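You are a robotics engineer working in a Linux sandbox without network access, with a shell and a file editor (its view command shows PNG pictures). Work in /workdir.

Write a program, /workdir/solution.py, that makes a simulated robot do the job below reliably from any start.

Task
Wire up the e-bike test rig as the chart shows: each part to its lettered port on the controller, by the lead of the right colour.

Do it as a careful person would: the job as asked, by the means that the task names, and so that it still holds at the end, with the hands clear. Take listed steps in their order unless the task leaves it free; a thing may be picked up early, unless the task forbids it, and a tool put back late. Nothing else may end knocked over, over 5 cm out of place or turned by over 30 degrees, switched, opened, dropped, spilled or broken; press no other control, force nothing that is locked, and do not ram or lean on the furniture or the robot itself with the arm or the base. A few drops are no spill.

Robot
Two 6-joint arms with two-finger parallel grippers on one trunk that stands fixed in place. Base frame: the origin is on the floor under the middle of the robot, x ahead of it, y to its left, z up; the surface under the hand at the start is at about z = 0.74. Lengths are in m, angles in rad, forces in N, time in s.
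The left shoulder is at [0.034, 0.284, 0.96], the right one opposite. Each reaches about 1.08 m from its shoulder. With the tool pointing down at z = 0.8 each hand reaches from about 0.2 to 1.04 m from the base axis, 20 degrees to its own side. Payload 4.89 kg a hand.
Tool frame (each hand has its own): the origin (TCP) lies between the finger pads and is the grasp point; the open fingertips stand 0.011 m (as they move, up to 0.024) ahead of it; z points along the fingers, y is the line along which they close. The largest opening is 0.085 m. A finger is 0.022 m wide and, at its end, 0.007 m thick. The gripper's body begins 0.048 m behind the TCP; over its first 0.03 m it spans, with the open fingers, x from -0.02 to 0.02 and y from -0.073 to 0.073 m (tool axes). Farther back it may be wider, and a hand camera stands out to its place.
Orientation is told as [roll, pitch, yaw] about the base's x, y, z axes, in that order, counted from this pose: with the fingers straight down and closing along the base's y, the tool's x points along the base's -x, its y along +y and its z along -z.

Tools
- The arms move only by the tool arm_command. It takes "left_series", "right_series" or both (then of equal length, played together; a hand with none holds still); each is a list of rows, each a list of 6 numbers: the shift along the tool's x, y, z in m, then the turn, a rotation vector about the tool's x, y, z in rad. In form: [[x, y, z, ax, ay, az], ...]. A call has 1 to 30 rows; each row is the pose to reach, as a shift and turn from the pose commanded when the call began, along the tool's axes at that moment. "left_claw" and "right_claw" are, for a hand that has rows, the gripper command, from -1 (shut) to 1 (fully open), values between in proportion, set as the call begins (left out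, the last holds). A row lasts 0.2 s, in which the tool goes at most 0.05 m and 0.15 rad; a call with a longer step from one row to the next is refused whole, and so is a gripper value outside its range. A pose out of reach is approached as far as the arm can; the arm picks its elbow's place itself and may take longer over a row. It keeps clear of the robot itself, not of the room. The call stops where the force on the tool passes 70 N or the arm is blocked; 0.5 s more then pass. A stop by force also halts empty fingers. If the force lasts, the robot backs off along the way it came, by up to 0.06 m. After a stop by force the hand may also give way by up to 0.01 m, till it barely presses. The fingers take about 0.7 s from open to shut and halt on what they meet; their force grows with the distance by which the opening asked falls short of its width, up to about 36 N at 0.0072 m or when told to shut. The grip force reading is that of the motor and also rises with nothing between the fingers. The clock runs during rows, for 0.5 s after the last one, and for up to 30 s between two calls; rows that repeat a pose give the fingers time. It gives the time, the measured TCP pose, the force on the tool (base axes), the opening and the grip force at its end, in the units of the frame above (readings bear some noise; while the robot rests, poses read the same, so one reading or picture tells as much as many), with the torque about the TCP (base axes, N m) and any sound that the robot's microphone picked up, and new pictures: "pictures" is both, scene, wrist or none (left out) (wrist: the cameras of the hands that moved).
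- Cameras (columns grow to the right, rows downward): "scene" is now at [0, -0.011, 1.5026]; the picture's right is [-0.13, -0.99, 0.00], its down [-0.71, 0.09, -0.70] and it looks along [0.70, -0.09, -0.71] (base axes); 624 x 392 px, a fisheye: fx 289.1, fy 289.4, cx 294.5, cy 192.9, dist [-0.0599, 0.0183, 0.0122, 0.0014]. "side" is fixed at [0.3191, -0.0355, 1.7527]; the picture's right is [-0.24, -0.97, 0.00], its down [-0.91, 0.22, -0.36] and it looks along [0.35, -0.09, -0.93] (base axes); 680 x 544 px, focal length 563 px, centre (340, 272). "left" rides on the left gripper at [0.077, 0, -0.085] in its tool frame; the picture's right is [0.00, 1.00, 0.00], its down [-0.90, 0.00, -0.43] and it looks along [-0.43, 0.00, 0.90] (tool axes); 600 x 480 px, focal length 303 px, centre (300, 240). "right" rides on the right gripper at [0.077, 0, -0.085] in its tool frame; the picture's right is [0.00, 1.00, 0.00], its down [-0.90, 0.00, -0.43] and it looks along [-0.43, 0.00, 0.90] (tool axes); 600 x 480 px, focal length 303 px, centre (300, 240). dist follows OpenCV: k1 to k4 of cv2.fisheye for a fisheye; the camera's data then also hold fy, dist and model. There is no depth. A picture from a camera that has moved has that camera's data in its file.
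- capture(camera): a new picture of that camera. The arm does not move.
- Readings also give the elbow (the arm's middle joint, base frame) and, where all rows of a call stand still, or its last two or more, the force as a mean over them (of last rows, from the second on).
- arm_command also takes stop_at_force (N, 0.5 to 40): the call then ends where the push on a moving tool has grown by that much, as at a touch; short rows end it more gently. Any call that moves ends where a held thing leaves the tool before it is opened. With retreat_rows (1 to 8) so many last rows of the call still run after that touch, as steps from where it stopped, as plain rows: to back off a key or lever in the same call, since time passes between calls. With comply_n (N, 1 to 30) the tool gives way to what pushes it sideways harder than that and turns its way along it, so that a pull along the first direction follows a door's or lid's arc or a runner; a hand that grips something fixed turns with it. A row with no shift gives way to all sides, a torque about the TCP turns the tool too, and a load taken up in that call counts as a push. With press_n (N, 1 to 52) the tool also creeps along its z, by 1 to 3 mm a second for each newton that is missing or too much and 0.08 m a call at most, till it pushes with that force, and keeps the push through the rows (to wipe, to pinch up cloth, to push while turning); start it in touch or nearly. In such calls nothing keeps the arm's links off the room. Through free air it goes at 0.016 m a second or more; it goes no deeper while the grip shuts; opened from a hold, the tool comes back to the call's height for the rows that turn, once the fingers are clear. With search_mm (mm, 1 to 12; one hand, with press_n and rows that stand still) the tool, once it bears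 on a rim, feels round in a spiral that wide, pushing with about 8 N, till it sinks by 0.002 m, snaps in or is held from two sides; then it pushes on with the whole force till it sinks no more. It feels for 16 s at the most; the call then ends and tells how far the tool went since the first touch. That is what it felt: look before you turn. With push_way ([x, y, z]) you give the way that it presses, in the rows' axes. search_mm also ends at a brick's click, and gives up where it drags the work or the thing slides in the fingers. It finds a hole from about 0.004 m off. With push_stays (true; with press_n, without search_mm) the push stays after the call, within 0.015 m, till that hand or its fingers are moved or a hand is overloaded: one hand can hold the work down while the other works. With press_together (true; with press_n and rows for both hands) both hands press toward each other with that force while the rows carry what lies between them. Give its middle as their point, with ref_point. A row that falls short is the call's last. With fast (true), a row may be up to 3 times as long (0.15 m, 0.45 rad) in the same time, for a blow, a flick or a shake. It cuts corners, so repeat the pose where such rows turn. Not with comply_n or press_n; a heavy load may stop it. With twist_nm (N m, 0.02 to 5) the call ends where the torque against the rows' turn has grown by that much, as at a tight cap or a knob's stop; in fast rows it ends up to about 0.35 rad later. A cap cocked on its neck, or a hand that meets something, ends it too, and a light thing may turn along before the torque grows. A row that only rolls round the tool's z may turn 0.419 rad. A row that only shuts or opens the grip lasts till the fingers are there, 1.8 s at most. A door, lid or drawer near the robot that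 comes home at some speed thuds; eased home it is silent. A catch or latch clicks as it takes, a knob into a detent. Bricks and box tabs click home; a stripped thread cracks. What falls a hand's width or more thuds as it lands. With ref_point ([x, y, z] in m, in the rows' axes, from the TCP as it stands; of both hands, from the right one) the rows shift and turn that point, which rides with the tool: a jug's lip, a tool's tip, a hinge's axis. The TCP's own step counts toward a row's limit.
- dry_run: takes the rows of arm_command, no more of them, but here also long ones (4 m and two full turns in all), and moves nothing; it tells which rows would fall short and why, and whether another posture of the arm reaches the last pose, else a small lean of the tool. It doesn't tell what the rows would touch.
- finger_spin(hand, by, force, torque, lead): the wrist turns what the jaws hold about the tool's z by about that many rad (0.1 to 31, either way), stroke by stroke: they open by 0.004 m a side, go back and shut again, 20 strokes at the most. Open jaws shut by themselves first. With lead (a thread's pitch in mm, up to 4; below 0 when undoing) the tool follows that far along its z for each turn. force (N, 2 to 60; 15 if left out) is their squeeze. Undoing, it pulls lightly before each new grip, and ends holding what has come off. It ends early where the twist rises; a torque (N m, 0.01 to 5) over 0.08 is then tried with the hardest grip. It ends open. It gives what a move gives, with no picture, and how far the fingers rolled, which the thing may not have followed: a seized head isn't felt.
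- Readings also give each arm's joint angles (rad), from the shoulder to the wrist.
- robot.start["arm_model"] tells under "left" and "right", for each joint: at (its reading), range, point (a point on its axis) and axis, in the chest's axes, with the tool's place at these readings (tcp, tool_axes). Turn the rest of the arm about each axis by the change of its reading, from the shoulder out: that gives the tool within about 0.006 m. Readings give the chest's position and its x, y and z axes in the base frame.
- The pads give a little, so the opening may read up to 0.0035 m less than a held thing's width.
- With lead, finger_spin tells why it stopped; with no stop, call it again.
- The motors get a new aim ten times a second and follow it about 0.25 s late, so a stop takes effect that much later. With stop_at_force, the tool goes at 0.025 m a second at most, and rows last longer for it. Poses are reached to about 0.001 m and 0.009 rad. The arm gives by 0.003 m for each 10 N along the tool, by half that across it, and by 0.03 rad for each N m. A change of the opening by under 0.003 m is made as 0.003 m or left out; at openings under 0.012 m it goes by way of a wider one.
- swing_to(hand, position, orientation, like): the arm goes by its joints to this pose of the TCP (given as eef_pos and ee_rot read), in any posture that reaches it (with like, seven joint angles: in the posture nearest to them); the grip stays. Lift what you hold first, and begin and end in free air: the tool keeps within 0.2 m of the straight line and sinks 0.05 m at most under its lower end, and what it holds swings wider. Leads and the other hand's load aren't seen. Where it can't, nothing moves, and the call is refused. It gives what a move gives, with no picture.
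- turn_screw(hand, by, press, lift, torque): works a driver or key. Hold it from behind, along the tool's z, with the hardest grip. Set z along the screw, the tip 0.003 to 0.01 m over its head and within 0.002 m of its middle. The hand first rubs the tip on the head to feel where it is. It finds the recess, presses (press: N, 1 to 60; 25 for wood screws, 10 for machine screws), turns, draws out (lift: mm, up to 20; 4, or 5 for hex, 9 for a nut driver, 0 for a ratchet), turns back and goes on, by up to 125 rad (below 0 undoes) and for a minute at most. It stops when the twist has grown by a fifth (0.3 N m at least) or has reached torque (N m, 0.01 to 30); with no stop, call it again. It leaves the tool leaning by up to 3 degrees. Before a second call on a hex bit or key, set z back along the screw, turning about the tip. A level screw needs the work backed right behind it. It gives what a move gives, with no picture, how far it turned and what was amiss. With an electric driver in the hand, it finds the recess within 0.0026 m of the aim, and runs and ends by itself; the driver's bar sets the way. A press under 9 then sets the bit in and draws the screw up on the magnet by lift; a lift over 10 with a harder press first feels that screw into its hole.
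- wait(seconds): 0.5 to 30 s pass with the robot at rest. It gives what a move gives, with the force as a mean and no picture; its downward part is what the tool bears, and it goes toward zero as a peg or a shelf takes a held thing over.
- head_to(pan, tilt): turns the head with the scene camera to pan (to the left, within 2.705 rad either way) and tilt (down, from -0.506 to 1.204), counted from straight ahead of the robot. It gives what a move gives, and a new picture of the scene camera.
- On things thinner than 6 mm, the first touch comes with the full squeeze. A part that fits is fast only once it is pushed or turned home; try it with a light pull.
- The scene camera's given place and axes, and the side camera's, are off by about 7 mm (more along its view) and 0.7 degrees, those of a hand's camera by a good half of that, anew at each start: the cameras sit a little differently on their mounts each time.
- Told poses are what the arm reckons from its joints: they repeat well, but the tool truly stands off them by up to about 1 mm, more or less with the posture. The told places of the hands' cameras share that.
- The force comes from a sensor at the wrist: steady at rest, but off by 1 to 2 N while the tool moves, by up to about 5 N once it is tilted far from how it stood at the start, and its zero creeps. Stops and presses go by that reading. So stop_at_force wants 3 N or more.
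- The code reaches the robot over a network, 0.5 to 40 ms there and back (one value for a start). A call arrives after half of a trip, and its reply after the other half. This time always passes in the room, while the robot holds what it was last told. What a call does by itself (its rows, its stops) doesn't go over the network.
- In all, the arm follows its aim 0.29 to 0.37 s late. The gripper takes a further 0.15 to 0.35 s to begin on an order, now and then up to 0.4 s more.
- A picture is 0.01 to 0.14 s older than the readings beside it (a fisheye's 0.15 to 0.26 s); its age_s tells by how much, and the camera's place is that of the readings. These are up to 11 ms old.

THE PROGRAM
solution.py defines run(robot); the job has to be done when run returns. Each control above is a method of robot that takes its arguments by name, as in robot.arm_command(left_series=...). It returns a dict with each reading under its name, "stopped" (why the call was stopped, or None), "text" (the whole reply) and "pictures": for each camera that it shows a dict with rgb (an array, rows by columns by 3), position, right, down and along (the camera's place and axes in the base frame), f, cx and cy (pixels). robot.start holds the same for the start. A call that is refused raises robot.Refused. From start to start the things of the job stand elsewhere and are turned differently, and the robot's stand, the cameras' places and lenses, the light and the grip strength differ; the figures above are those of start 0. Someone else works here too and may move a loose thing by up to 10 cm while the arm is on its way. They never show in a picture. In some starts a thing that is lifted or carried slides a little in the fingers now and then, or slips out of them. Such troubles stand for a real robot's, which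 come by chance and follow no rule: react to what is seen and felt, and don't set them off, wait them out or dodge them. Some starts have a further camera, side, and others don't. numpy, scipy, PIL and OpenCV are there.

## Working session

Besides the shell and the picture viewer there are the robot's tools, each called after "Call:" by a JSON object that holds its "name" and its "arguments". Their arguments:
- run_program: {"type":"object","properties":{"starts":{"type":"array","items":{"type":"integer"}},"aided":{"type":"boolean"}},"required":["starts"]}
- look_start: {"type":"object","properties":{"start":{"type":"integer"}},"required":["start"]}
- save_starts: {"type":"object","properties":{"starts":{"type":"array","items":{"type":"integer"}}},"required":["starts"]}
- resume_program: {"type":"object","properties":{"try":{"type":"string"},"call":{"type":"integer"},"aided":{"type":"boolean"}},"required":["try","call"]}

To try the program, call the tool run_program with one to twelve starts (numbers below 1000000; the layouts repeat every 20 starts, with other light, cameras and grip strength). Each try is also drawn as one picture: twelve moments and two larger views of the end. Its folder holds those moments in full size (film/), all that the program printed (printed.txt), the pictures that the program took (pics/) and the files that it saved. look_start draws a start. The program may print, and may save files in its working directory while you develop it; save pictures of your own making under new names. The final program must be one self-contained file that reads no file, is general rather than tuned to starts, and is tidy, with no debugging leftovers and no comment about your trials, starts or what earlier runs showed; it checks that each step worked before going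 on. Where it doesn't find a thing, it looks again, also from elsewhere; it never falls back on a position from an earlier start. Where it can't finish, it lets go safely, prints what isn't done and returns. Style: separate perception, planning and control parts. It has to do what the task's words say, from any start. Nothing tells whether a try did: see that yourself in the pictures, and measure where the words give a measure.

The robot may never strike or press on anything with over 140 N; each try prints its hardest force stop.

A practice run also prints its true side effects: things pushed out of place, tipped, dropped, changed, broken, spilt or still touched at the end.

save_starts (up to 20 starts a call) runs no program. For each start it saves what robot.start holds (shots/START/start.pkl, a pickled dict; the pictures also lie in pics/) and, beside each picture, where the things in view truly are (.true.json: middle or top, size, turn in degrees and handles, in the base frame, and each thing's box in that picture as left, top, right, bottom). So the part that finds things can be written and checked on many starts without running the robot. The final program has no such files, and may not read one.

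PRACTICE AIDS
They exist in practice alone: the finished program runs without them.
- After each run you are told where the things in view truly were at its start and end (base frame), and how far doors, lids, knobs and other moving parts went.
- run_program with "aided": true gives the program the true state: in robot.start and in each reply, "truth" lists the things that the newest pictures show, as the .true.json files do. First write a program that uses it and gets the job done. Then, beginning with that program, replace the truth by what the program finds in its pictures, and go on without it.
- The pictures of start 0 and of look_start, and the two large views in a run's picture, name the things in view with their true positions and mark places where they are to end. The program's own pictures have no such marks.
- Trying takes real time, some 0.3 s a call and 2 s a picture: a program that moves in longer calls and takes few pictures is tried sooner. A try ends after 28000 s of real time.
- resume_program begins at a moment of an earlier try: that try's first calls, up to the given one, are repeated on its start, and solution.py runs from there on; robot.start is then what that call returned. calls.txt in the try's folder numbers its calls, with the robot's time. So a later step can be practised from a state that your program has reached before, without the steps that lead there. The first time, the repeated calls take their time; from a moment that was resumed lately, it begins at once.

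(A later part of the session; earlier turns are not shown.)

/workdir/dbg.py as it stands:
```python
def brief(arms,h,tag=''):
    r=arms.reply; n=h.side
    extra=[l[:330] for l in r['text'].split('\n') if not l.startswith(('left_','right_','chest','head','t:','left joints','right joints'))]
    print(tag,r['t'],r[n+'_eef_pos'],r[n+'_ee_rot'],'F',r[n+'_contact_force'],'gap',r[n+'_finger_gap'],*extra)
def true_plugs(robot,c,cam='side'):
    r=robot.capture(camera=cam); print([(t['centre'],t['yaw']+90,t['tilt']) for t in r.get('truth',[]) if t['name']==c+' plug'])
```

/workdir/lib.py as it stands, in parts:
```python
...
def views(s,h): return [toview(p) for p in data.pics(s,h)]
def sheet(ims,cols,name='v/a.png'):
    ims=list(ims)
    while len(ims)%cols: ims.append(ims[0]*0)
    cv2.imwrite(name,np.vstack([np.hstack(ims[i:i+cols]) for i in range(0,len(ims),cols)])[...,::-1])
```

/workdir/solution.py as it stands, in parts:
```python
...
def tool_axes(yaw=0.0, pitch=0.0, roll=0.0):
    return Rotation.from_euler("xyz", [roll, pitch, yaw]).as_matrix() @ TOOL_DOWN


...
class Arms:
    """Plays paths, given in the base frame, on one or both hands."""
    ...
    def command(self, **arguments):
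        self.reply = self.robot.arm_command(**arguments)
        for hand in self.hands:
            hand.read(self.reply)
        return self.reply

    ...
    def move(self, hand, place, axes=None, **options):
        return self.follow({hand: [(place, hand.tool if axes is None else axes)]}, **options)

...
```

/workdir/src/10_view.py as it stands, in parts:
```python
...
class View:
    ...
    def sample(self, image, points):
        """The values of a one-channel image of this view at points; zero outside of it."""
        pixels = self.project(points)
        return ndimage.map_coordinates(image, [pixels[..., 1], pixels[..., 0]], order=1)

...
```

Call:
{"name": "resume_program", "arguments": {"try": "003_start0", "call": 15, "aided": true}}

```text
start 0: the program crashed; ended at 18 s after 0 calls; force stops 0; side effects: rig red lead b is still touched; picture: runs/007_start0/film.png
truly, at the start (base frame, m): green lead middle [0.677, 0.218, 0.743]; green plug middle [0.774, 0.287, 0.746], turned -69.0 degrees; green plug middle [0.796, 0.231, 0.746], turned -69.0 degrees; yellow lead middle [0.607, 0.009, 0.745]; yellow plug middle [0.72, 0.023, 0.747], turned -96.0 degrees; yellow plug middle [0.724, -0.008, 0.746], turned -90.0 degrees; red lead middle [0.615, 0.112, 0.743]; red plug middle [0.728, 0.15, 0.746], turned -86.0 degrees; red plug middle [0.732, 0.09, 0.746], turned -86.0 degrees; blue lead middle [0.559, -0.247, 0.745]; blue plug middle [0.675, -0.213, 0.746], turned -89.0 degrees; blue plug middle [0.673, -0.28, 0.749], turned -89.0 degrees; white lead middle [0.634, -0.308, 0.743]; white plug middle [0.751, -0.308, 0.746], turned -105.0 degrees; white plug middle [0.739, -0.367, 0.746], turned -105.0 degrees; purple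 lead middle [0.676, -0.002, 0.743]
truly, at the end (base frame, m): green lead middle [0.677, 0.218, 0.743]; green plug middle [0.774, 0.287, 0.746], turned -69.0 degrees; green plug middle [0.796, 0.231, 0.746], turned -69.0 degrees; yellow lead middle [0.607, 0.009, 0.745]; yellow plug middle [0.72, 0.023, 0.747], turned -96.0 degrees; yellow plug middle [0.724, -0.008, 0.746], turned -90.0 degrees; red lead middle [0.644, 0.111, 0.751]; red plug middle [0.731, 0.152, 0.747], turned -92.0 degrees; red plug middle [0.778, 0.105, 0.777], turned -90.0 degrees; blue lead middle [0.559, -0.247, 0.745]; blue plug middle [0.675, -0.213, 0.746], turned -89.0 degrees; white lead middle [0.634, -0.308, 0.743]; purple lead middle [0.676, -0.002, 0.743]; purple plug middle [0.792, -0.028, 0.746], turned -120.0 degrees; purple plug middle [0.765, -0.081, 0.746], turned -117.0 degrees
Traceback (most recent call last):
  File "solution.py", line 547, in run
    A=Arms(robot); L=A.left
  File "solution.py", line 492, in __init__
    self.left, self.right = Hand("left", robot.start), Hand("right", robot.start)
                                                       ~~~~^^^^^^^^^^^^^^^^^^^^^^
  File "solution.py", line 454, in __init__
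    picture = start["pictures"][side]
              ~~~~~~~~~~~~~~~~~^^^^^^
KeyError: 'right'
```

```bash
cd /workdir; ls; wc -l src/*.py; cat src/00_head.py src/10_view.py
```

```text
base.py
cal.pkl
data.py
dbg.py
lib.py
mont.py
pics
runs
shots
solution.py
src
start0
t_plug.py
t_rig.py
tri.py
up.py
v
   95 src/00_head.py
  196 src/10_view.py
  147 src/20_leads.py
   99 src/50_control.py
  537 total
"""Wires the e-bike test rig as its chart shows.

Lengths are in m, angles in rad, forces in N.  The file has four parts: geometry,
perception (pictures to things), planning (things to choices) and control (the arms).
"""
import itertools
from dataclasses import dataclass, field

import cv2
import numpy as np
from PIL import Image, ImageDraw, ImageFont
from scipy import ndimage
from scipy.optimize import least_squares, linear_sum_assignment, minimize
from scipy.spatial import cKDTree
from scipy.spatial.transform import Rotation

# =============================================================================================
# Geometry
# =============================================================================================

TABLE_Z = 0.74
UP = np.array([0.0, 0.0, 1.0])

# The sockets, from left to right along the rig's front, counted from its middle.
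SOCKET_OFFSETS = np.array([0.335, 0.255, 0.175, 0.095, 0.057, 0.019,
                           -0.019, -0.057, -0.095, -0.175, -0.255, -0.335])
PART_SOCKETS = (0, 1, 2, 9, 10, 11)
PORT_SOCKETS = (3, 4, 5, 6, 7, 8)
SOCKET_HEIGHT = 0.034
SOCKET_WIDTH = 0.0065
RIG_HALF_LENGTH = 0.38
RIG_FACE_HEIGHT = 0.06

# A plug, along its axis from the middle of its coloured body.
PLUG_RADIUS = 0.0065
BODY_HALF = 0.0135
PIN_END = 0.0225
BOOT_END = -0.0235
CORD_RADIUS = 0.0022

TOOL_DOWN = np.diag([-1.0, 1.0, -1.0])


def turn(vector):
    return Rotation.from_rotvec(vector).as_matrix()


def tool_axes(yaw=0.0, pitch=0.0, roll=0.0):
    return Rotation.from_euler("xyz", [roll, pitch, yaw]).as_matrix() @ TOOL_DOWN


def heading(yaw):
    return np.array([np.cos(yaw), np.sin(yaw), 0.0])


def wrap(angle):
    return (angle + np.pi) % (2 * np.pi) - np.pi


def ramp(value, low, high):
    return np.clip((value - low) / (high - low), 0.0, 1.0)


@dataclass
class Rig:
    """The rig's front: the middle of its row of sockets, and the way that plugs go in."""
    middle: np.ndarray
    yaw: float

    @property
    def inward(self):
        return heading(self.yaw)

    @property
    def leftward(self):
        return heading(self.yaw + np.pi / 2)

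    @property
    def table_z(self):
        return self.middle[2] - SOCKET_HEIGHT

    def point(self, out, left, height):
        """The point so far out from the front, to the left of its middle and over the table."""
        out, left, height = (np.asarray(a, float)[..., None] for a in (out, left, height))
        return self.middle - out * self.inward + left * self.leftward + (height - SOCKET_HEIGHT) * UP

    def local(self, points):
        """The inverse of point, with out, left and height along the last axis."""
        axes = np.array([-self.inward, self.leftward, UP])
        return (np.asarray(points) - self.middle) @ axes.T + SOCKET_HEIGHT * UP

    def socket(self, index):
        return self.point(0.0, SOCKET_OFFSETS[index], SOCKET_HEIGHT)


# =============================================================================================
# Perception: hand camera pictures
# =============================================================================================

@dataclass
class Mount:
    """A hand camera's place and axes (columns: right, down, along) in its tool's frame."""
    place: np.ndarray
    axes: np.ndarray

    def corrected(self, error):
        return Mount(self.place + error[:3], turn(error[3:6]) @ self.axes)


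@dataclass
class View:
    """A hand camera's picture with the pose of the tool that carried it."""
    rgb: np.ndarray
    focal: float
    centre: np.ndarray
    tcp: np.ndarray
    tool: np.ndarray
    mount: Mount

    @property
    def eye(self):
        return self.tcp + self.tool @ self.mount.place

    @property
    def axes(self):
        return self.tool @ self.mount.axes

    def with_mount(self, mount):
        return View(self.rgb, self.focal, self.centre, self.tcp, self.tool, mount)

    def project(self, points):
        seen = (np.asarray(points) - self.eye) @ self.axes
        return self.centre + self.focal * seen[..., :2] / np.maximum(seen[..., 2:], 1e-3)

    def rays(self, pixels):
        flat = (np.asarray(pixels, float) - self.centre) / self.focal
        return np.concatenate([flat, np.ones_like(flat[..., :1])], -1) @ self.axes.T

    def on_plane(self, pixels, point, normal):
        """Where the pixels' rays meet a plane; very far away for those that don't."""
        rays = self.rays(pixels)
        slope = rays @ normal
        reach = ((point - self.eye) @ normal) / np.where(np.abs(slope) < 1e-6, 1e-6, slope)
        return self.eye + rays * np.where(reach > 0, reach, 1e3)[..., None]

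    def on_level(self, pixels, z):
        return self.on_plane(pixels, z * UP, UP)

    def pixel_grid(self):
        rows, columns = np.indices(self.rgb.shape[:2])
        return np.stack([columns, rows], -1)

    def sample(self, image, points):
        """The values of a one-channel image of this view at points; zero outside of it."""
        pixels = self.project(points)
        return ndimage.map_coordinates(image, [pixels[..., 1], pixels[..., 0]], order=1)

    def grey(self):
        return self.rgb.astype(np.float32).mean(-1)

    def clear_of_gripper(self):
        """1 for the pixels that the wide open gripper does not cover, else 0."""
        clear = np.ones(self.rgb.shape[:2], np.uint8)
        boxes = [((-0.040, 0.040), (-0.09, 0.09), (-0.075, -0.056))]
        for side in (1, -1):
            boxes.append(((-0.013, 0.013), (0.040 * side, 0.056 * side), (-0.03, 0.013)))
            boxes.append(((-0.021, 0.021), (0.041 * side, 0.080 * side), (-0.07, -0.022)))
        for box in boxes:
            corners = self.tcp + np.array(list(itertools.product(*box))) @ self.tool.T
            cv2.fillConvexPoly(clear, cv2.convexHull(self.project(corners).astype(np.int32)), 0)
        return clear


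# =============================================================================================
# Perception: the rig
# =============================================================================================

def find_dark_spots(view):
    """The centres and sizes (pixels) of small, solid, dark ovals on a light ground."""
    grey = cv2.GaussianBlur(view.grey(), (0, 0), 0.7)
    ground = cv2.morphologyEx(grey, cv2.MORPH_CLOSE, cv2.getStructuringElement(cv2.MORPH_ELLIPSE, (27, 27)))
    dark = 1 - grey / (ground + 1)
    labels, _ = ndimage.label(dark > 0.33)
    spots = []
    for index, (rows, columns) in enumerate(ndimage.find_objects(labels), 1):
        if (min(rows.start, columns.start) < 4 or rows.stop > grey.shape[0] - 4
                or columns.stop > grey.shape[1] - 4
                or max(rows.stop - rows.start, columns.stop - columns.start) > 30):
            continue
        window = np.s_[rows.start - 2:rows.stop + 2, columns.start - 2:columns.stop + 2]
        blob = labels[window] == index
        depth = dark[window][blob].max()
        weight = ramp(dark[window], 0.4 * depth, 0.75 * depth) * ndimage.binary_dilation(blob)
        area = weight.sum()
        if area < 4 or depth < 0.45:
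            continue
        grid = np.indices(weight.shape).reshape(2, -1)[::-1]
        middle = grid @ weight.ravel() / area
        spread = np.cov(grid, aweights=weight.ravel(), bias=True) + np.eye(2) / 12
        if area > 0.85 * 4 * np.pi * np.sqrt(np.linalg.det(spread)):
            spots.append([*(middle + [columns.start - 2, rows.start - 2]), 4 * np.sqrt(spread[0, 0])])
    return np.array(spots).reshape(-1, 3)


def socket_candidates(view, z):
    """The dark spots that would be as wide as sockets if they lay at the sockets' height."""
    spots = find_dark_spots(view)
    places = view.on_level(spots[:, :2], z)
    widths = spots[:, 2] * ((places - view.eye) @ view.axes[:, 2]) / view.focal
    return places[(widths > 0.6 * SOCKET_WIDTH) & (widths < 1.5 * SOCKET_WIDTH)]


def find_rig(views):
    """The pose at which the rig's row of sockets best explains the dark spots, or None."""
    z = TABLE_Z + SOCKET_HEIGHT
    places = np.concatenate([socket_candidates(view, z) for view in views])
    if len(places) < 6:
        return None
    tree = cKDTree(places[:, :2])
    best, best_score = None, 0.0
    for first, second in itertools.permutations(places, 2):
        across = first - second
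        span = np.linalg.norm(across)
        yaw = np.arctan2(-across[0], across[1])
        if not 0.1 < span < 0.4 or abs(yaw) > 0.5:
            continue
        for offset in SOCKET_OFFSETS:
            rig = Rig(first - offset * across / span, yaw)
            misses, nearest = tree.query(rig.socket(np.arange(12))[:, :2])
            score = np.exp(-0.5 * (misses / 0.008) ** 2).sum()
            if score > best_score:
                best, best_score = (nearest, misses < 0.016), score
    if best is None or best[1].sum() < 9:
        return None
    nearest, found = best
    line = np.polyfit(SOCKET_OFFSETS[found], places[nearest[found]], 1)
    return Rig(line[1], float(np.arctan2(-line[0, 0], line[0, 1])))


def match_sockets(view, spots, rig, tolerance):
    """The sockets that show as dark spots, all shifted alike by up to a tolerance (m), and the spots."""
    if len(spots) == 0:
        return np.zeros(0, int), np.zeros((0, 2))
    sockets = rig.socket(np.arange(12))
    scale = view.focal / np.maximum((sockets - view.eye) @ view.axes[:, 2], 0.02)
    shifts = (spots[None, :, :2] - view.project(sockets)[:, None]) / scale[:, None, None]
    widths = spots[None, :, 2] / scale[:, None]
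    shifts[(widths < 0.6 * SOCKET_WIDTH) | (widths > 1.5 * SOCKET_WIDTH)] = 1.0
    best, best_score = (np.zeros(0, int), np.zeros((0, 2))), 0.0
    for shift in shifts[np.linalg.norm(shifts, axis=-1) < tolerance]:
        misses = np.linalg.norm(shifts - shift, axis=-1)
        score = np.exp(-0.5 * (misses.min(1) / 0.002) ** 2).sum() - 0.5 * np.linalg.norm(shift) / tolerance
        if score > best_score:
            found = np.flatnonzero(misses.min(1) < min(tolerance, 0.005))
            best, best_score = (found, spots[misses.argmin(1)[found], :2]), score
    return best


def calibrate(views, rig, table_z=None):
    """Fits one camera's mount and the rig's pose to the sockets in its views.

    Returns both and the number of sightings that agree with them.
    """
    spots = [find_dark_spots(view) for view in views]
    told, first = views[0].mount, rig
    height, height_spread = (TABLE_Z, 0.003) if table_z is None else (table_z, 0.0002)

    def unpack(x):
        return told.corrected(x), Rig(first.middle + x[6:9], first.yaw + x[9]), x[10:].reshape(-1, 3)

    def sighting_errors(x, matches):
        mount, guess, sags = unpack(x)
        return np.concatenate([view.with_mount(mount).project(guess.socket(found) + sag) - pixels
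                               for view, sag, (found, pixels) in zip(views, sags, matches)])

    def residuals(x, matches):
        errors = sighting_errors(x, matches).ravel() / 0.3
        priors = [x[:3] / 0.004, x[3:6] / 0.007, x[10:] / 0.0003, x[[6, 7, 9]] / 0.1,
                  [(unpack(x)[1].table_z - height) / height_spread]]
        return np.concatenate([errors / (1 + errors ** 2 / 4) ** 0.25, *priors])

    x = np.zeros(10 + 3 * len(views))
    for tolerance in (0.018, 0.006, 0.0025):
        mount, rig, _ = unpack(x)
        matches = [match_sockets(view.with_mount(mount), seen, rig, tolerance)
                   for view, seen in zip(views, spots)]
        x = least_squares(residuals, x, args=(matches,), x_scale=0.001, max_nfev=30).x
    mount, rig, _ = unpack(x)
    return mount, rig, int((np.linalg.norm(sighting_errors(x, matches), axis=1) < 1.5).sum())
```

```bash
cd /workdir; cat src/20_leads.py src/50_control.py; cat dbg.py; cat lib.py data.py up.py
```

```text
# =============================================================================================
# Perception: the leads
# =============================================================================================

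# Each lead's tint against the mat: log(red / green) and log(blue / green).
TINTS = {"green": (-0.73, -0.50), "yellow": (0.35, -1.33), "red": (1.34, 0.01),
         "blue": (-0.36, 0.77), "purple": (0.72, 0.95), "white": (0.17, 0.10)}


@dataclass
class Plug:
    colour: str
    middle: np.ndarray
    yaw: float
    score: float = 0.0

    @property
    def axis(self):
        return heading(self.yaw)

    def point(self, ahead, left=0.0, up=0.0):
        ahead, left, up = (np.asarray(a, float)[..., None] for a in (ahead, left, up))
        return self.middle + ahead * self.axis + left * heading(self.yaw + np.pi / 2) + up * UP


class Sight:
    """A view, with maps (0 to 1) of how much each pixel looks like each lead or like a plug's boot."""

    def __init__(self, view, rig, gripper_open=True):
        self.view, self.rig = view, rig
        self.clear = view.clear_of_gripper() if gripper_open else np.ones(view.rgb.shape[:2], np.uint8)
        floor = rig.local(view.on_level(view.pixel_grid(), rig.table_z))
        self.mat = (floor[..., 0] > 0.008) & (floor[..., 0] < 0.55) & (np.abs(floor[..., 1]) < 0.6)
        self.mat &= self.clear > 0
        self.maps = self._colour_maps()

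    def _colour_maps(self):
        smooth = cv2.GaussianBlur(self.view.rgb.astype(np.float32), (0, 0), 0.7)
        logs = np.log(smooth + 8)
        tint = logs[..., [0, 2]] - logs[..., 1:2]
        lit = self.mat & (smooth[..., 1] > 45)
        tint -= np.median(tint[lit], axis=0) if lit.sum() > 500 else np.float32([-0.1, -0.19])
        grey = smooth.mean(-1)
        small = cv2.resize(grey, None, fx=0.25, fy=0.25, interpolation=cv2.INTER_AREA).astype(np.uint8)
        ground = cv2.resize(cv2.medianBlur(small, 21), grey.shape[::-1]).astype(np.float32)
        lightness = np.log((grey + 4) / (ground + 4))
        strength = np.linalg.norm(tint, axis=-1)
        maps = {}
        for colour, own in TINTS.items():
            full = np.linalg.norm(own)
            along = tint @ np.float32(own) / full
            agreement = along / (strength + 1e-6)
            if colour == "white":
                maps[colour] = (ramp(tint.mean(-1), 0.035, 0.085) * ramp(lightness, 0.0, 0.2)
                                * ramp(strength, 0.45, 0.35) * self.mat)
            else:
                maps[colour] = ramp(along, max(0.22, 0.2 * full), 0.55 * full) * ramp(agreement, 0.90, 0.96)
        maps["boot"] = ramp(lightness, -0.35, -0.75) * ramp(strength, 0.6, 0.4)
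        return {name: (values * self.clear).astype(np.float32) for name, values in maps.items()}

    def shows(self, name, points):
        return self.view.sample(self.maps[name], points)


def _patch(aheads, lefts):
    return np.array(list(itertools.product(aheads, lefts))).T


BODY_PATCH = _patch(np.linspace(-0.011, 0.011, 9), np.linspace(-0.005, 0.005, 5))
FLANK_PATCH = _patch(np.linspace(-0.011, 0.011, 7), [-0.0095, 0.0095])
BOOT_PATCH = _patch([-0.018, -0.020, -0.022], [-0.0015, 0.0, 0.0015])
CORD_PATCH = _patch([-0.028, -0.032, -0.036], [-0.001, 0.001])
PIN_PATCH = _patch([0.020, 0.023, 0.027], [-0.004, 0.0, 0.004])


def plug_likeness(sight, colour, middles, yaws):
    """About 1 for the poses (arrays that broadcast) at which the picture shows such a plug."""
    middles, yaws = np.asarray(middles)[..., None, :], np.asarray(yaws)[..., None, None]
    axis = np.cos(yaws) * [1, 0, 0] + np.sin(yaws) * [0, 1, 0]
    side = np.cross(UP, axis)

    def mean(name, patch):
        return sight.shows(name, middles + patch[0][:, None] * axis + patch[1][:, None] * side).mean(-1)

    return (0.65 * mean(colour, BODY_PATCH) + 0.2 * mean("boot", BOOT_PATCH) + 0.15 * mean(colour, CORD_PATCH)
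            - 0.3 * mean(colour, FLANK_PATCH) - 0.2 * mean(colour, PIN_PATCH))


def outline_mismatch(sight, plug):
    """How badly the silhouette of the plug's body fits its colour's map; 0 for a perfect fit."""
    view = sight.view
    ray = plug.middle - view.eye
    ray /= np.linalg.norm(ray)
    side = np.cross(plug.axis, ray)
    side /= np.linalg.norm(side)
    top = np.cross(plug.axis, side)
    top *= np.sign(top @ -ray)
    behind = np.sign(plug.axis @ ray)
    aheads = np.linspace(-0.011, 0.011, 12)[:, None] * plug.axis
    arcs = np.radians([-70, -55, -40, -25, 0, 25, 40, 55, 70])[:, None]
    rims = PLUG_RADIUS * (np.cos(arcs) * top + np.sin(arcs) * side)
    near = rims[[0, 1, 2, 6, 7, 8]]
    near = near - 2 * (near @ top)[:, None] * top
    edges = [(aheads + PLUG_RADIUS * side, side), (aheads - PLUG_RADIUS * side, -side),
             (rims + behind * BODY_HALF * plug.axis, behind * plug.axis),
             (near - behind * BODY_HALF * plug.axis, -behind * plug.axis)]
    steps = np.array([0.0004, 0.0010, 0.0018])[:, None, None]
    contrast = [(sight.shows(plug.colour, plug.middle + edge - steps * outward)
                 - sight.shows(plug.colour, plug.middle + edge + steps * outward)).mean()
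                for edge, outward in edges]
    return 1 - float(np.mean(contrast))


def refine_plug(sight, plug):
    def moved(x):
        return Plug(plug.colour, plug.middle + [x[0], x[1], 0], wrap(plug.yaw + 60 * x[2]), plug.score)

    fit = minimize(lambda x: outline_mismatch(sight, moved(x)), np.zeros(3), method="Nelder-Mead",
                   options={"initial_simplex": np.vstack([np.zeros(3), 0.0012 * np.eye(3)]),
                            "xatol": 5e-5, "fatol": 1e-3})
    return moved(fit.x) if np.abs(fit.x).max() < 0.006 else plug


def find_plugs(sight, colour, least=0.55):
    """The plugs of a colour that lie on the table in this sight, the clearest first."""
    rig, step = sight.rig, 0.0015
    outs, lefts = np.meshgrid(np.arange(0.0, 0.5, step), np.arange(-0.58, 0.58, step), indexing="ij")
    places = rig.point(outs, lefts, np.full_like(outs, PLUG_RADIUS))
    filled = ndimage.gaussian_filter(sight.shows(colour, places), 0.004 / step)
    peaks = np.argwhere((filled > 0.55) & (filled == ndimage.maximum_filter(filled, 7)))
    nudges = np.array([(a, b, 0) for a in np.arange(-4, 5) for b in np.arange(-4, 5)]) * 0.002
    yaws = np.radians(np.arange(-180, 180, 10))
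    plugs = []
    for row, column in sorted(peaks, key=lambda peak: -filled[tuple(peak)])[:10]:
        middles = places[row, column] + nudges
        scores = plug_likeness(sight, colour, middles[:, None], yaws[None])
        i, j = np.unravel_index(scores.argmax(), scores.shape)
        if scores[i, j] > least:
            plugs.append(Plug(colour, middles[i], yaws[j], float(scores[i, j])))
    kept = []
    for plug in sorted(plugs, key=lambda plug: -plug.score):
        if all(np.linalg.norm(plug.point(ahead) - other.point(ahead)) > apart
               for other in kept for ahead, apart in ((0.0, 0.011), (-0.019, 0.008))):
            kept.append(refine_plug(sight, plug))
    return kept


# =============================================================================================
# Control: the hands
# =============================================================================================

MAX_ROWS = 30
WIDEST_GAP = 0.085


class Hand:
    """One arm's latest readings, and its camera's mount and view of the rig."""

    def __init__(self, side, start):
        self.side = side
        self.sign = 1 if side == "left" else -1
        self.read(start)
        picture = start["pictures"][side]
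        axes = np.array([picture["right"], picture["down"], picture["along"]]).T
        self.told_mount = Mount(self.tool.T @ (picture["position"] - self.tcp), self.tool.T @ axes)
        self.mount = self.told_mount
        self.rig = None

    def read(self, reply):
        roll, pitch, yaw = reply[f"{self.side}_ee_rot"]
        self.tcp = np.array(reply[f"{self.side}_eef_pos"])
        self.tool = tool_axes(yaw, pitch, roll)
        self.force = np.array(reply[f"{self.side}_contact_force"])
        self.gap = reply[f"{self.side}_finger_gap"]
        self.joints = np.array(reply[f"{self.side}_joint angles"])

    def view(self, reply):
        picture = reply["pictures"][self.side]
        axes = np.array([picture["right"], picture["down"], picture["along"]]).T
        centre = np.array([picture["cx"], picture["cy"]]) - 0.5
        return View(picture["rgb"], picture["f"], centre, self.tcp, axes @ self.told_mount.axes.T, self.mount)

    def steps_through(self, poses, stride):
        """Poses no more than a row apart that lead from where the tool is through the given ones."""
        steps, (place, axes) = [], (self.tcp, self.tool)
        for goal, goal_axes in poses:
            swing = Rotation.from_matrix(goal_axes @ axes.T).as_rotvec()
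            count = int(np.ceil(max(np.linalg.norm(goal - place) / stride,
                                    np.linalg.norm(swing) / min(0.14, 6 * stride), 1)))
            steps += [(place + (goal - place) * i / count, turn(swing * i / count) @ axes)
                      for i in range(1, count + 1)]
            place, axes = goal, goal_axes
        return steps


class Arms:
    """Plays paths, given in the base frame, on one or both hands."""

    def __init__(self, robot):
        self.robot = robot
        self.left, self.right = Hand("left", robot.start), Hand("right", robot.start)
        self.hands = (self.left, self.right)
        self.reply = robot.start

    def command(self, **arguments):
        self.reply = self.robot.arm_command(**arguments)
        for hand in self.hands:
            hand.read(self.reply)
        return self.reply

    def follow(self, paths, stride=0.04, gap=None, settle=1, look=False, **options):
        """Leads each hand through its list of (place, axes); False if the move was stopped."""
        steps = {hand: hand.steps_through(poses, stride) for hand, poses in paths.items()}
        count = max(map(len, steps.values())) + settle
        origins = {hand: (hand.tcp, hand.tool) for hand in paths}
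        for first in range(0, count, MAX_ROWS):
            arguments = dict(options)
            for hand, poses in steps.items():
                place, axes = origins[hand]
                chunk = [poses[min(i, len(poses) - 1)] for i in range(first, min(count, first + MAX_ROWS))]
                arguments[f"{hand.side}_series"] = [
                    [*map(float, axes.T @ (goal - place)),
                     *map(float, Rotation.from_matrix(axes.T @ goal_axes).as_rotvec())]
                    for goal, goal_axes in chunk]
                if gap is not None:
                    arguments[f"{hand.side}_claw"] = 2 * gap / WIDEST_GAP - 1
                origins[hand] = chunk[-1]
            if look and first + MAX_ROWS >= count:
                arguments["pictures"] = "wrist"
            if self.command(**arguments)["stopped"]:
                return False
        return True

    def move(self, hand, place, axes=None, **options):
        return self.follow({hand: [(place, hand.tool if axes is None else axes)]}, **options)

    def set_gap(self, hand, gap):
        self.move(hand, hand.tcp, gap=gap, settle=0)

    def look(self, paths, **options):
        """The hands' views at the ends of their paths, or from where they were stopped."""
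        if not self.follow(paths, settle=2, look=True, **options):
            self.follow({hand: [(hand.tcp, hand.tool)] for hand in paths}, look=True)
        return [hand.view(self.reply) for hand in paths]




def brief(arms,h,tag=''):
    r=arms.reply; n=h.side
    extra=[l[:330] for l in r['text'].split('\n') if not l.startswith(('left_','right_','chest','head','t:','left joints','right joints'))]
    print(tag,r['t'],r[n+'_eef_pos'],r[n+'_ee_rot'],'F',r[n+'_contact_force'],'gap',r[n+'_finger_gap'],*extra)
def true_plugs(robot,c,cam='side'):
    r=robot.capture(camera=cam); print([(t['centre'],t['yaw']+90,t['tilt']) for t in r.get('truth',[]) if t['name']==c+' plug'])
import glob,os
for _f in sorted(glob.glob('/workdir/src/*.py')): exec(compile(open(_f).read(),_f,'exec'))
import data,pickle
_a=np.arcsin(0.4301)
NOM=Mount(np.array([0.077,0,-0.085]),np.array([[0,1,0],[-np.cos(_a),0,-np.sin(_a)],[-np.sin(_a),0,np.cos(_a)]]).T)
def toview(p,mount=NOM):
    B=np.array([p['right'],p['down'],p['along']]).T
    tool=B@NOM.axes.T
    return View(p['rgb'],p['f'],np.array([p['cx'],p['cy']])-0.5,p['position']-tool@NOM.place,tool,mount)
def views(s,h): return [toview(p) for p in data.pics(s,h)]
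def sheet(ims,cols,name='v/a.png'):
    ims=list(ims)
    while len(ims)%cols: ims.append(ims[0]*0)
    cv2.imwrite(name,np.vstack([np.hstack(ims[i:i+cols]) for i in range(0,len(ims),cols)])[...,::-1])
import json,glob,cv2,numpy as np,os
def pic(path):
    d=json.load(open(path[:-4]+'.json')); d={k:(np.array(v) if isinstance(v,list) else v) for k,v in d.items()}
    d['rgb']=cv2.imread(path)[...,::-1].copy(); return d
def rundir(s): return glob.glob(f'runs/00[56]_start{s}')[0]
def pics(s,hand): return [pic(p) for p in sorted(glob.glob(rundir(s)+f'/pics/*_{hand}.png'))]
def truth(s):
    T={}
    for f in glob.glob(f'shots/{s%20}/pics/*.true.json'):
        for t in json.load(open(f))['things']:
            if 'plug' in t['name']: T[(t['name'],tuple(t['centre']))]=t
    return list(T.values())
import sys,cv2,numpy as np
# usage: up.py out scale cols files...   (rotates wrist pictures by 180 deg)
out,sc,cols=sys.argv[1],float(sys.argv[2]),int(sys.argv[3])
ims=[]
for f in sys.argv[4:]:
    im=cv2.imread(f)
    if im.shape[:2]==(480,600): im=im[::-1,::-1]
    else: im=cv2.copyMakeBorder(im[:480,:600],0,max(0,480-im.shape[0]),0,max(0,600-im.shape[1]),0)
    im=cv2.resize(im,None,fx=sc,fy=sc,interpolation=cv2.INTER_CUBIC)
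    cv2.putText(im,f.split('/')[-1],(5,20),0,0.6,(0,255,255),2)
    ims.append(im)
while len(ims)%cols: ims.append(ims[0]*0)
cv2.imwrite(out,np.vstack([np.hstack(ims[i:i+cols]) for i in range(0,len(ims),cols)]))
```

View /workdir/start0/pics/000_scene.png

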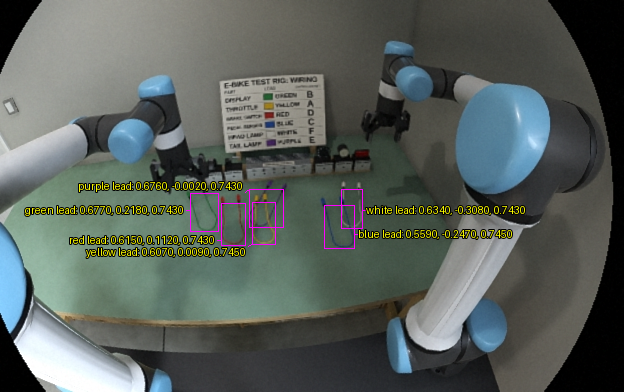

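```bash
cd /workdir; tail -45 solution.py; ls runs runs/003_start0 ; cat runs/003_start0/calls.txt | cut -c1-200
```

```text
                if gap is not None:
                    arguments[f"{hand.side}_claw"] = 2 * gap / WIDEST_GAP - 1
                origins[hand] = chunk[-1]
            if look and first + MAX_ROWS >= count:
                arguments["pictures"] = "wrist"
            if self.command(**arguments)["stopped"]:
                return False
        return True

    def move(self, hand, place, axes=None, **options):
        return self.follow({hand: [(place, hand.tool if axes is None else axes)]}, **options)

    def set_gap(self, hand, gap):
        self.move(hand, hand.tcp, gap=gap, settle=0)

    def look(self, paths, **options):
        """The hands' views at the ends of their paths, or from where they were stopped."""
        if not self.follow(paths, settle=2, look=True, **options):
            self.follow({hand: [(hand.tcp, hand.tool)] for hand in paths}, look=True)
        return [hand.view(self.reply) for hand in paths]




def brief(arms,h,tag=''):
    r=arms.reply; n=h.side
    extra=[l[:330] for l in r['text'].split('\n') if not l.startswith(('left_','right_','chest','head','t:','left joints','right joints'))]
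    print(tag,r['t'],r[n+'_eef_pos'],r[n+'_ee_rot'],'F',r[n+'_contact_force'],'gap',r[n+'_finger_gap'],*extra)
def true_plugs(robot,c,cam='side'):
    r=robot.capture(camera=cam); print([(t['centre'],t['yaw']+90,t['tilt']) for t in r.get('truth',[]) if t['name']==c+' plug'])
def run(robot):
    A=Arms(robot); L=A.left
    ax=tool_axes()
    # plug centre is 0.003 ahead of and 0.0205 below the TCP; socket at (0.8255,0.1048,0.774)
    base=np.array([0.7965,0.1041,0.7945])
    way=[-1,0,0]
    for dy,dz,srch in [(0,0,0),(0.002,0,0),(0,-0.0025,0),(0.0035,0,5),(0,0.004,6),(-0.003,-0.003,7)]:
        A.move(L,base+[0,dy,dz],ax,stride=0.01,settle=2); A.move(L,base+[0,dy,dz],ax); brief(A,L,f'pre {dy} {dz}')
        kw=dict(search_mm=srch) if srch else {}
        A.command(left_series=[[0]*6]*(3 if srch else 12),press_n=18,push_way=way,**kw); brief(A,L,' pushed')
        if dy==0 and dz==0:
            for i in range(9):
                A.command(left_series=[[0.0012,0,0,0,0,0]]*2); brief(A,L,'  pull')
        A.move(L,np.r_[0.788,L.tcp[1:]],stride=0.003); brief(A,L,' out')
    true_plugs(robot,'red','left')
runs:
002_start0
003_start0
004_start0
005_start20
005_start21
005_start22
005_start23
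005_start24
005_start25
005_start26
005_start27
005_start28
005_start29
006_start30
006_start31
006_start32
006_start33
006_start34
006_start35
006_start36
006_start37
006_start38
006_start39
007_start0

runs/003_start0:
b0.pkl
b1.pkl
b2.pkl
b3.pkl
calls.txt
film
film.png
pics
printed.txt
r0.pkl
r1.pkl
r2.pkl
solution.py
1 2.1 s arm_command
2 5.4 s arm_command
3 7.8 s arm_command
4 7.9 s capture
5 9.5 s arm_command
6 11.3 s arm_command
7 12.3 s arm_command
8 12.4 s capture
9 12.4 s capture
10 14.5 s arm_command
11 16.2 s arm_command
12 16.2 s capture
13 16.3 s capture
14 18.3 s arm_command
15 18.4 s capture
16 18.4 s capture
```

```bash
cd /workdir; cat > exp1.py <<'EOF'
class Wrap:
    def __init__(s,r):
        s._r=r; s.start=r.arm_command(left_series=[[0]*6],right_series=[[0]*6],pictures='wrist')
    def __getattr__(s,n): return getattr(s._r,n)
def run(robot):
    robot=Wrap(robot)
    A=Arms(robot); L=A.left
    ax=tool_axes()
    base=np.array([0.7965,0.1041,0.7945])
    way=[-1,0,0]
    for dy,dz,srch in [(0,0,0),(0.002,0,0),(0,-0.0025,0),(0.0035,0,5),(0,0.004,6),(-0.003,-0.003,7)]:
        A.move(L,base+[0,dy,dz],ax,stride=0.01,settle=2); A.move(L,base+[0,dy,dz],ax); brief(A,L,f'pre {dy} {dz}')
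        kw=dict(search_mm=srch) if srch else {}
        A.command(left_series=[[0]*6]*(3 if srch else 12),press_n=18,push_way=way,**kw); brief(A,L,' pushed')
        if dy==0 and dz==0:
            for i in range(9):
                A.command(left_series=[[0.0012,0,0,0,0,0]]*2); brief(A,L,'  pull')
        A.move(L,np.r_[0.788,L.tcp[1:]],stride=0.003); brief(A,L,' out')
    true_plugs(robot,'red','left')
EOF
cat src/*.py dbg.py exp1.py > solution.py
```

```text
(no output)
```

Call:
{"name": "resume_program", "arguments": {"try": "003_start0", "call": 14, "aided": true}}

```text
start 0: the program ran to its end; ended at 87 s after 35 calls; force stops 0; side effects: rig red lead b is still touched; picture: runs/008_start0/film.png
truly, at the start (base frame, m): green lead middle [0.677, 0.218, 0.743]; green plug middle [0.774, 0.287, 0.746], turned -69.0 degrees; green plug middle [0.796, 0.231, 0.746], turned -69.0 degrees; yellow lead middle [0.607, 0.009, 0.745]; yellow plug middle [0.72, 0.023, 0.747], turned -96.0 degrees; yellow plug middle [0.724, -0.008, 0.746], turned -90.0 degrees; red lead middle [0.615, 0.112, 0.743]; red plug middle [0.728, 0.15, 0.746], turned -86.0 degrees; red plug middle [0.732, 0.09, 0.746], turned -86.0 degrees; blue lead middle [0.559, -0.247, 0.745]; blue plug middle [0.675, -0.213, 0.746], turned -89.0 degrees; blue plug middle [0.673, -0.28, 0.749], turned -89.0 degrees; white lead middle [0.634, -0.308, 0.743]; white plug middle [0.751, -0.308, 0.746], turned -105.0 degrees; white plug middle [0.739, -0.367, 0.746], turned -105.0 degrees; purple lead middle [0.676, -0.002, 0.743]
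truly, at the end (base frame, m): green lead middle [0.677, 0.218, 0.743]; green plug middle [0.774, 0.287, 0.746], turned -69.0 degrees; green plug middle [0.796, 0.231, 0.746], turned -69.0 degrees; yellow lead middle [0.607, 0.009, 0.745]; yellow plug middle [0.72, 0.023, 0.747], turned -97.0 degrees; yellow plug middle [0.724, -0.008, 0.746], turned -90.0 degrees; red lead middle [0.663, 0.105, 0.75]; red plug middle [0.754, 0.167, 0.747], turned -80.0 degrees; red plug middle [0.789, 0.106, 0.773], turned -89.0 degrees; blue lead middle [0.559, -0.247, 0.745]; blue plug middle [0.675, -0.213, 0.746], turned -89.0 degrees; white lead middle [0.634, -0.308, 0.743]; purple lead middle [0.676, -0.002, 0.743]; purple plug middle [0.792, -0.028, 0.747], turned -119.0 degrees; purple plug middle [0.765, -0.081, 0.746], turned -117.0 degrees
  pull 32.5 [0.8087, 0.1045, 0.7941] [-0.002, -0.008, 0.009] F [9.1, 1.0, -4.6] gap 0.0128
  pull 33.5 [0.8078, 0.1046, 0.7939] [-0.002, -0.008, 0.007] F [9.4, 0.5, -4.1] gap 0.0128
  pull 34.6 [0.8068, 0.1046, 0.7941] [-0.004, -0.008, 0.007] F [9.4, 0.5, -3.9] gap 0.0128
 out 36.9 [0.7853, 0.1045, 0.7951] [-0.002, -0.004, 0.006] F [0.4, 0.4, 0.0] gap 0.0128 heard: pop
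pre 0.002 0 39.4 [0.7965, 0.1059, 0.7942] [-0.001, -0.003, -0.002] F [0.9, 0.6, 0.6] gap 0.0128
 pushed 42.5 [0.8092, 0.105, 0.7942] [-0.003, 0.01, -0.002] F [-16.0, -0.1, 2.3] gap 0.0128 heard: snap
 out 44.9 [0.7937, 0.1065, 0.7935] [-0.002, -0.004, -0.002] F [1.1, 0.2, -0.1] gap 0.0128 heard: pop
pre 0 -0.0025 47.3 [0.7955, 0.1044, 0.7919] [-0.002, -0.004, -0.002] F [1.6, 0.1, -0.3] gap 0.0128
 pushed 50.3 [0.8098, 0.1043, 0.7925] [0.004, 0.009, 0.002] F [-13.0, 3.9, 4.6] gap 0.0128 heard: snap
 out 52.8 [0.7913, 0.104, 0.7919] [0.0, -0.002, 0.0] F [1.4, 0.8, -0.8] gap 0.0128 heard: pop
pre 0.0035 0 55.1 [0.7966, 0.1072, 0.7948] [0.0, -0.002, 0.0] F [0.7, 0.8, -0.6] gap 0.0128
 pushed 59.7 [0.8114, 0.1051, 0.7939] [-0.018, 0.084, -0.007] F [-0.9, 0.7, -0.7] gap 0.0128 the left tool went since the first touch: [0.011, -0.0023, -0.0007] heard: snap stopped in row 3 (left hand): it sank and bears again, or is held from two sides; the commanded pose is now the measured one
 out 62.2 [0.7881, 0.1049, 0.7935] [-0.018, 0.084, -0.005] F [1.0, 0.5, -0.8] gap 0.0128 heard: pop
pre 0 0.004 64.7 [0.7968, 0.1039, 0.798] [-0.002, 0.002, 0.004] F [1.2, 0.9, -0.2] gap 0.0128
 pushed 72.5 [0.8111, 0.1041, 0.7939] [0.014, 0.068, 0.01] F [-0.4, 0.9, 0.0] gap 0.0128 the left tool went since the first touch: [0.0106, 0.0, -0.004] heard: snap stopped in row 3 (left hand): it sank and bears again, or is held from two sides; the commanded pose is now the measured one
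 out 75.0 [0.7885, 0.1038, 0.7938] [0.014, 0.068, 0.01] F [1.0, 0.1, -0.1] gap 0.0128 heard: pop
pre -0.003 -0.003 77.5 [0.7966, 0.1006, 0.7913] [-0.004, 0.002, 0.0] F [0.8, 1.1, -0.1] gap 0.0128
 pushed 84.2 [0.8111, 0.1044, 0.7933] [0.012, 0.056, 0.005] F [-1.4, 1.0, 0.0] gap 0.0128 the left tool went since the first touch: [0.0105, 0.0033, 0.0025] heard: snap stopped in row 3 (left hand): it sank and bears again, or is held from two sides; the commanded pose is now the measured one
 out 86.6 [0.7886, 0.1048, 0.7926] [0.012, 0.056, 0.005] F [1.3, 0.8, 0.1] gap 0.0128 heard: pop
[([0.754, 0.167, 0.747], 10.0, 90), ([0.789, 0.106, 0.773], 1.0, 91)]
```

```bash
cd /workdir; head -10 runs/008_start0/printed.txt
```

```text
pre 0 0 22.0 [0.7962, 0.1047, 0.7952] [-0.002, -0.004, 0.007] F [1.2, 1.0, 0.4] gap 0.0128
 pushed 25.1 [0.8092, 0.1045, 0.7945] [0.0, 0.01, 0.007] F [-16.3, 2.6, 3.1] gap 0.0128 heard: snap
  pull 26.1 [0.8091, 0.1044, 0.7944] [0.0, 0.007, 0.007] F [-13.5, 3.7, 2.6] gap 0.0128
  pull 27.2 [0.8091, 0.1044, 0.7944] [0.0, 0.005, 0.007] F [-10.2, 3.2, 1.9] gap 0.0128
  pull 28.2 [0.809, 0.1045, 0.7943] [0.0, 0.003, 0.007] F [-6.4, 2.4, 1.4] gap 0.0128
  pull 29.3 [0.809, 0.1045, 0.7943] [-0.002, 0.0, 0.007] F [-3.0, 1.3, 0.8] gap 0.0128
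  pull 30.4 [0.8089, 0.1045, 0.7942] [-0.002, -0.002, 0.007] F [0.8, 0.3, -2.8] gap 0.0128
  pull 31.4 [0.8088, 0.1045, 0.7942] [-0.002, -0.007, 0.009] F [6.1, 1.4, -3.8] gap 0.0128
  pull 32.5 [0.8087, 0.1045, 0.7941] [-0.002, -0.008, 0.009] F [9.1, 1.0, -4.6] gap 0.0128
  pull 33.5 [0.8078, 0.1046, 0.7939] [-0.002, -0.008, 0.007] F [9.4, 0.5, -4.1] gap 0.0128
```

```bash
cd /workdir; cat > t_sheet.py <<'EOF'
from lib import *
import sys
ims=[]
for s in map(int,sys.argv[1:]):
    vs=[views(s,h)[i] for h in ('left','right') for i in (1,)]
    X,Y=np.meshgrid(np.arange(0.93,0.45,-0.0012),np.arange(0.5,-0.55,-0.0012),indexing='ij')
    P=np.stack([X,Y,0*X+0.745],-1)
    out=np.zeros(X.shape+(3,),np.float32)
    for v,m in zip(vs,(Y>-0.04,Y<=-0.04)):
        for c in range(3): out[...,c][m]=v.sample(v.rgb[...,c].astype(np.float32),P)[m]
    im=out.astype(np.uint8).copy(); cv2.putText(im,str(s-20),(5,25),0,0.9,(255,255,0),2)
    ims.append(im)
sheet(ims,2)
EOF
python t_sheet.py 20 22 23 24 28 30 34 35
```

```text
(no output)
```

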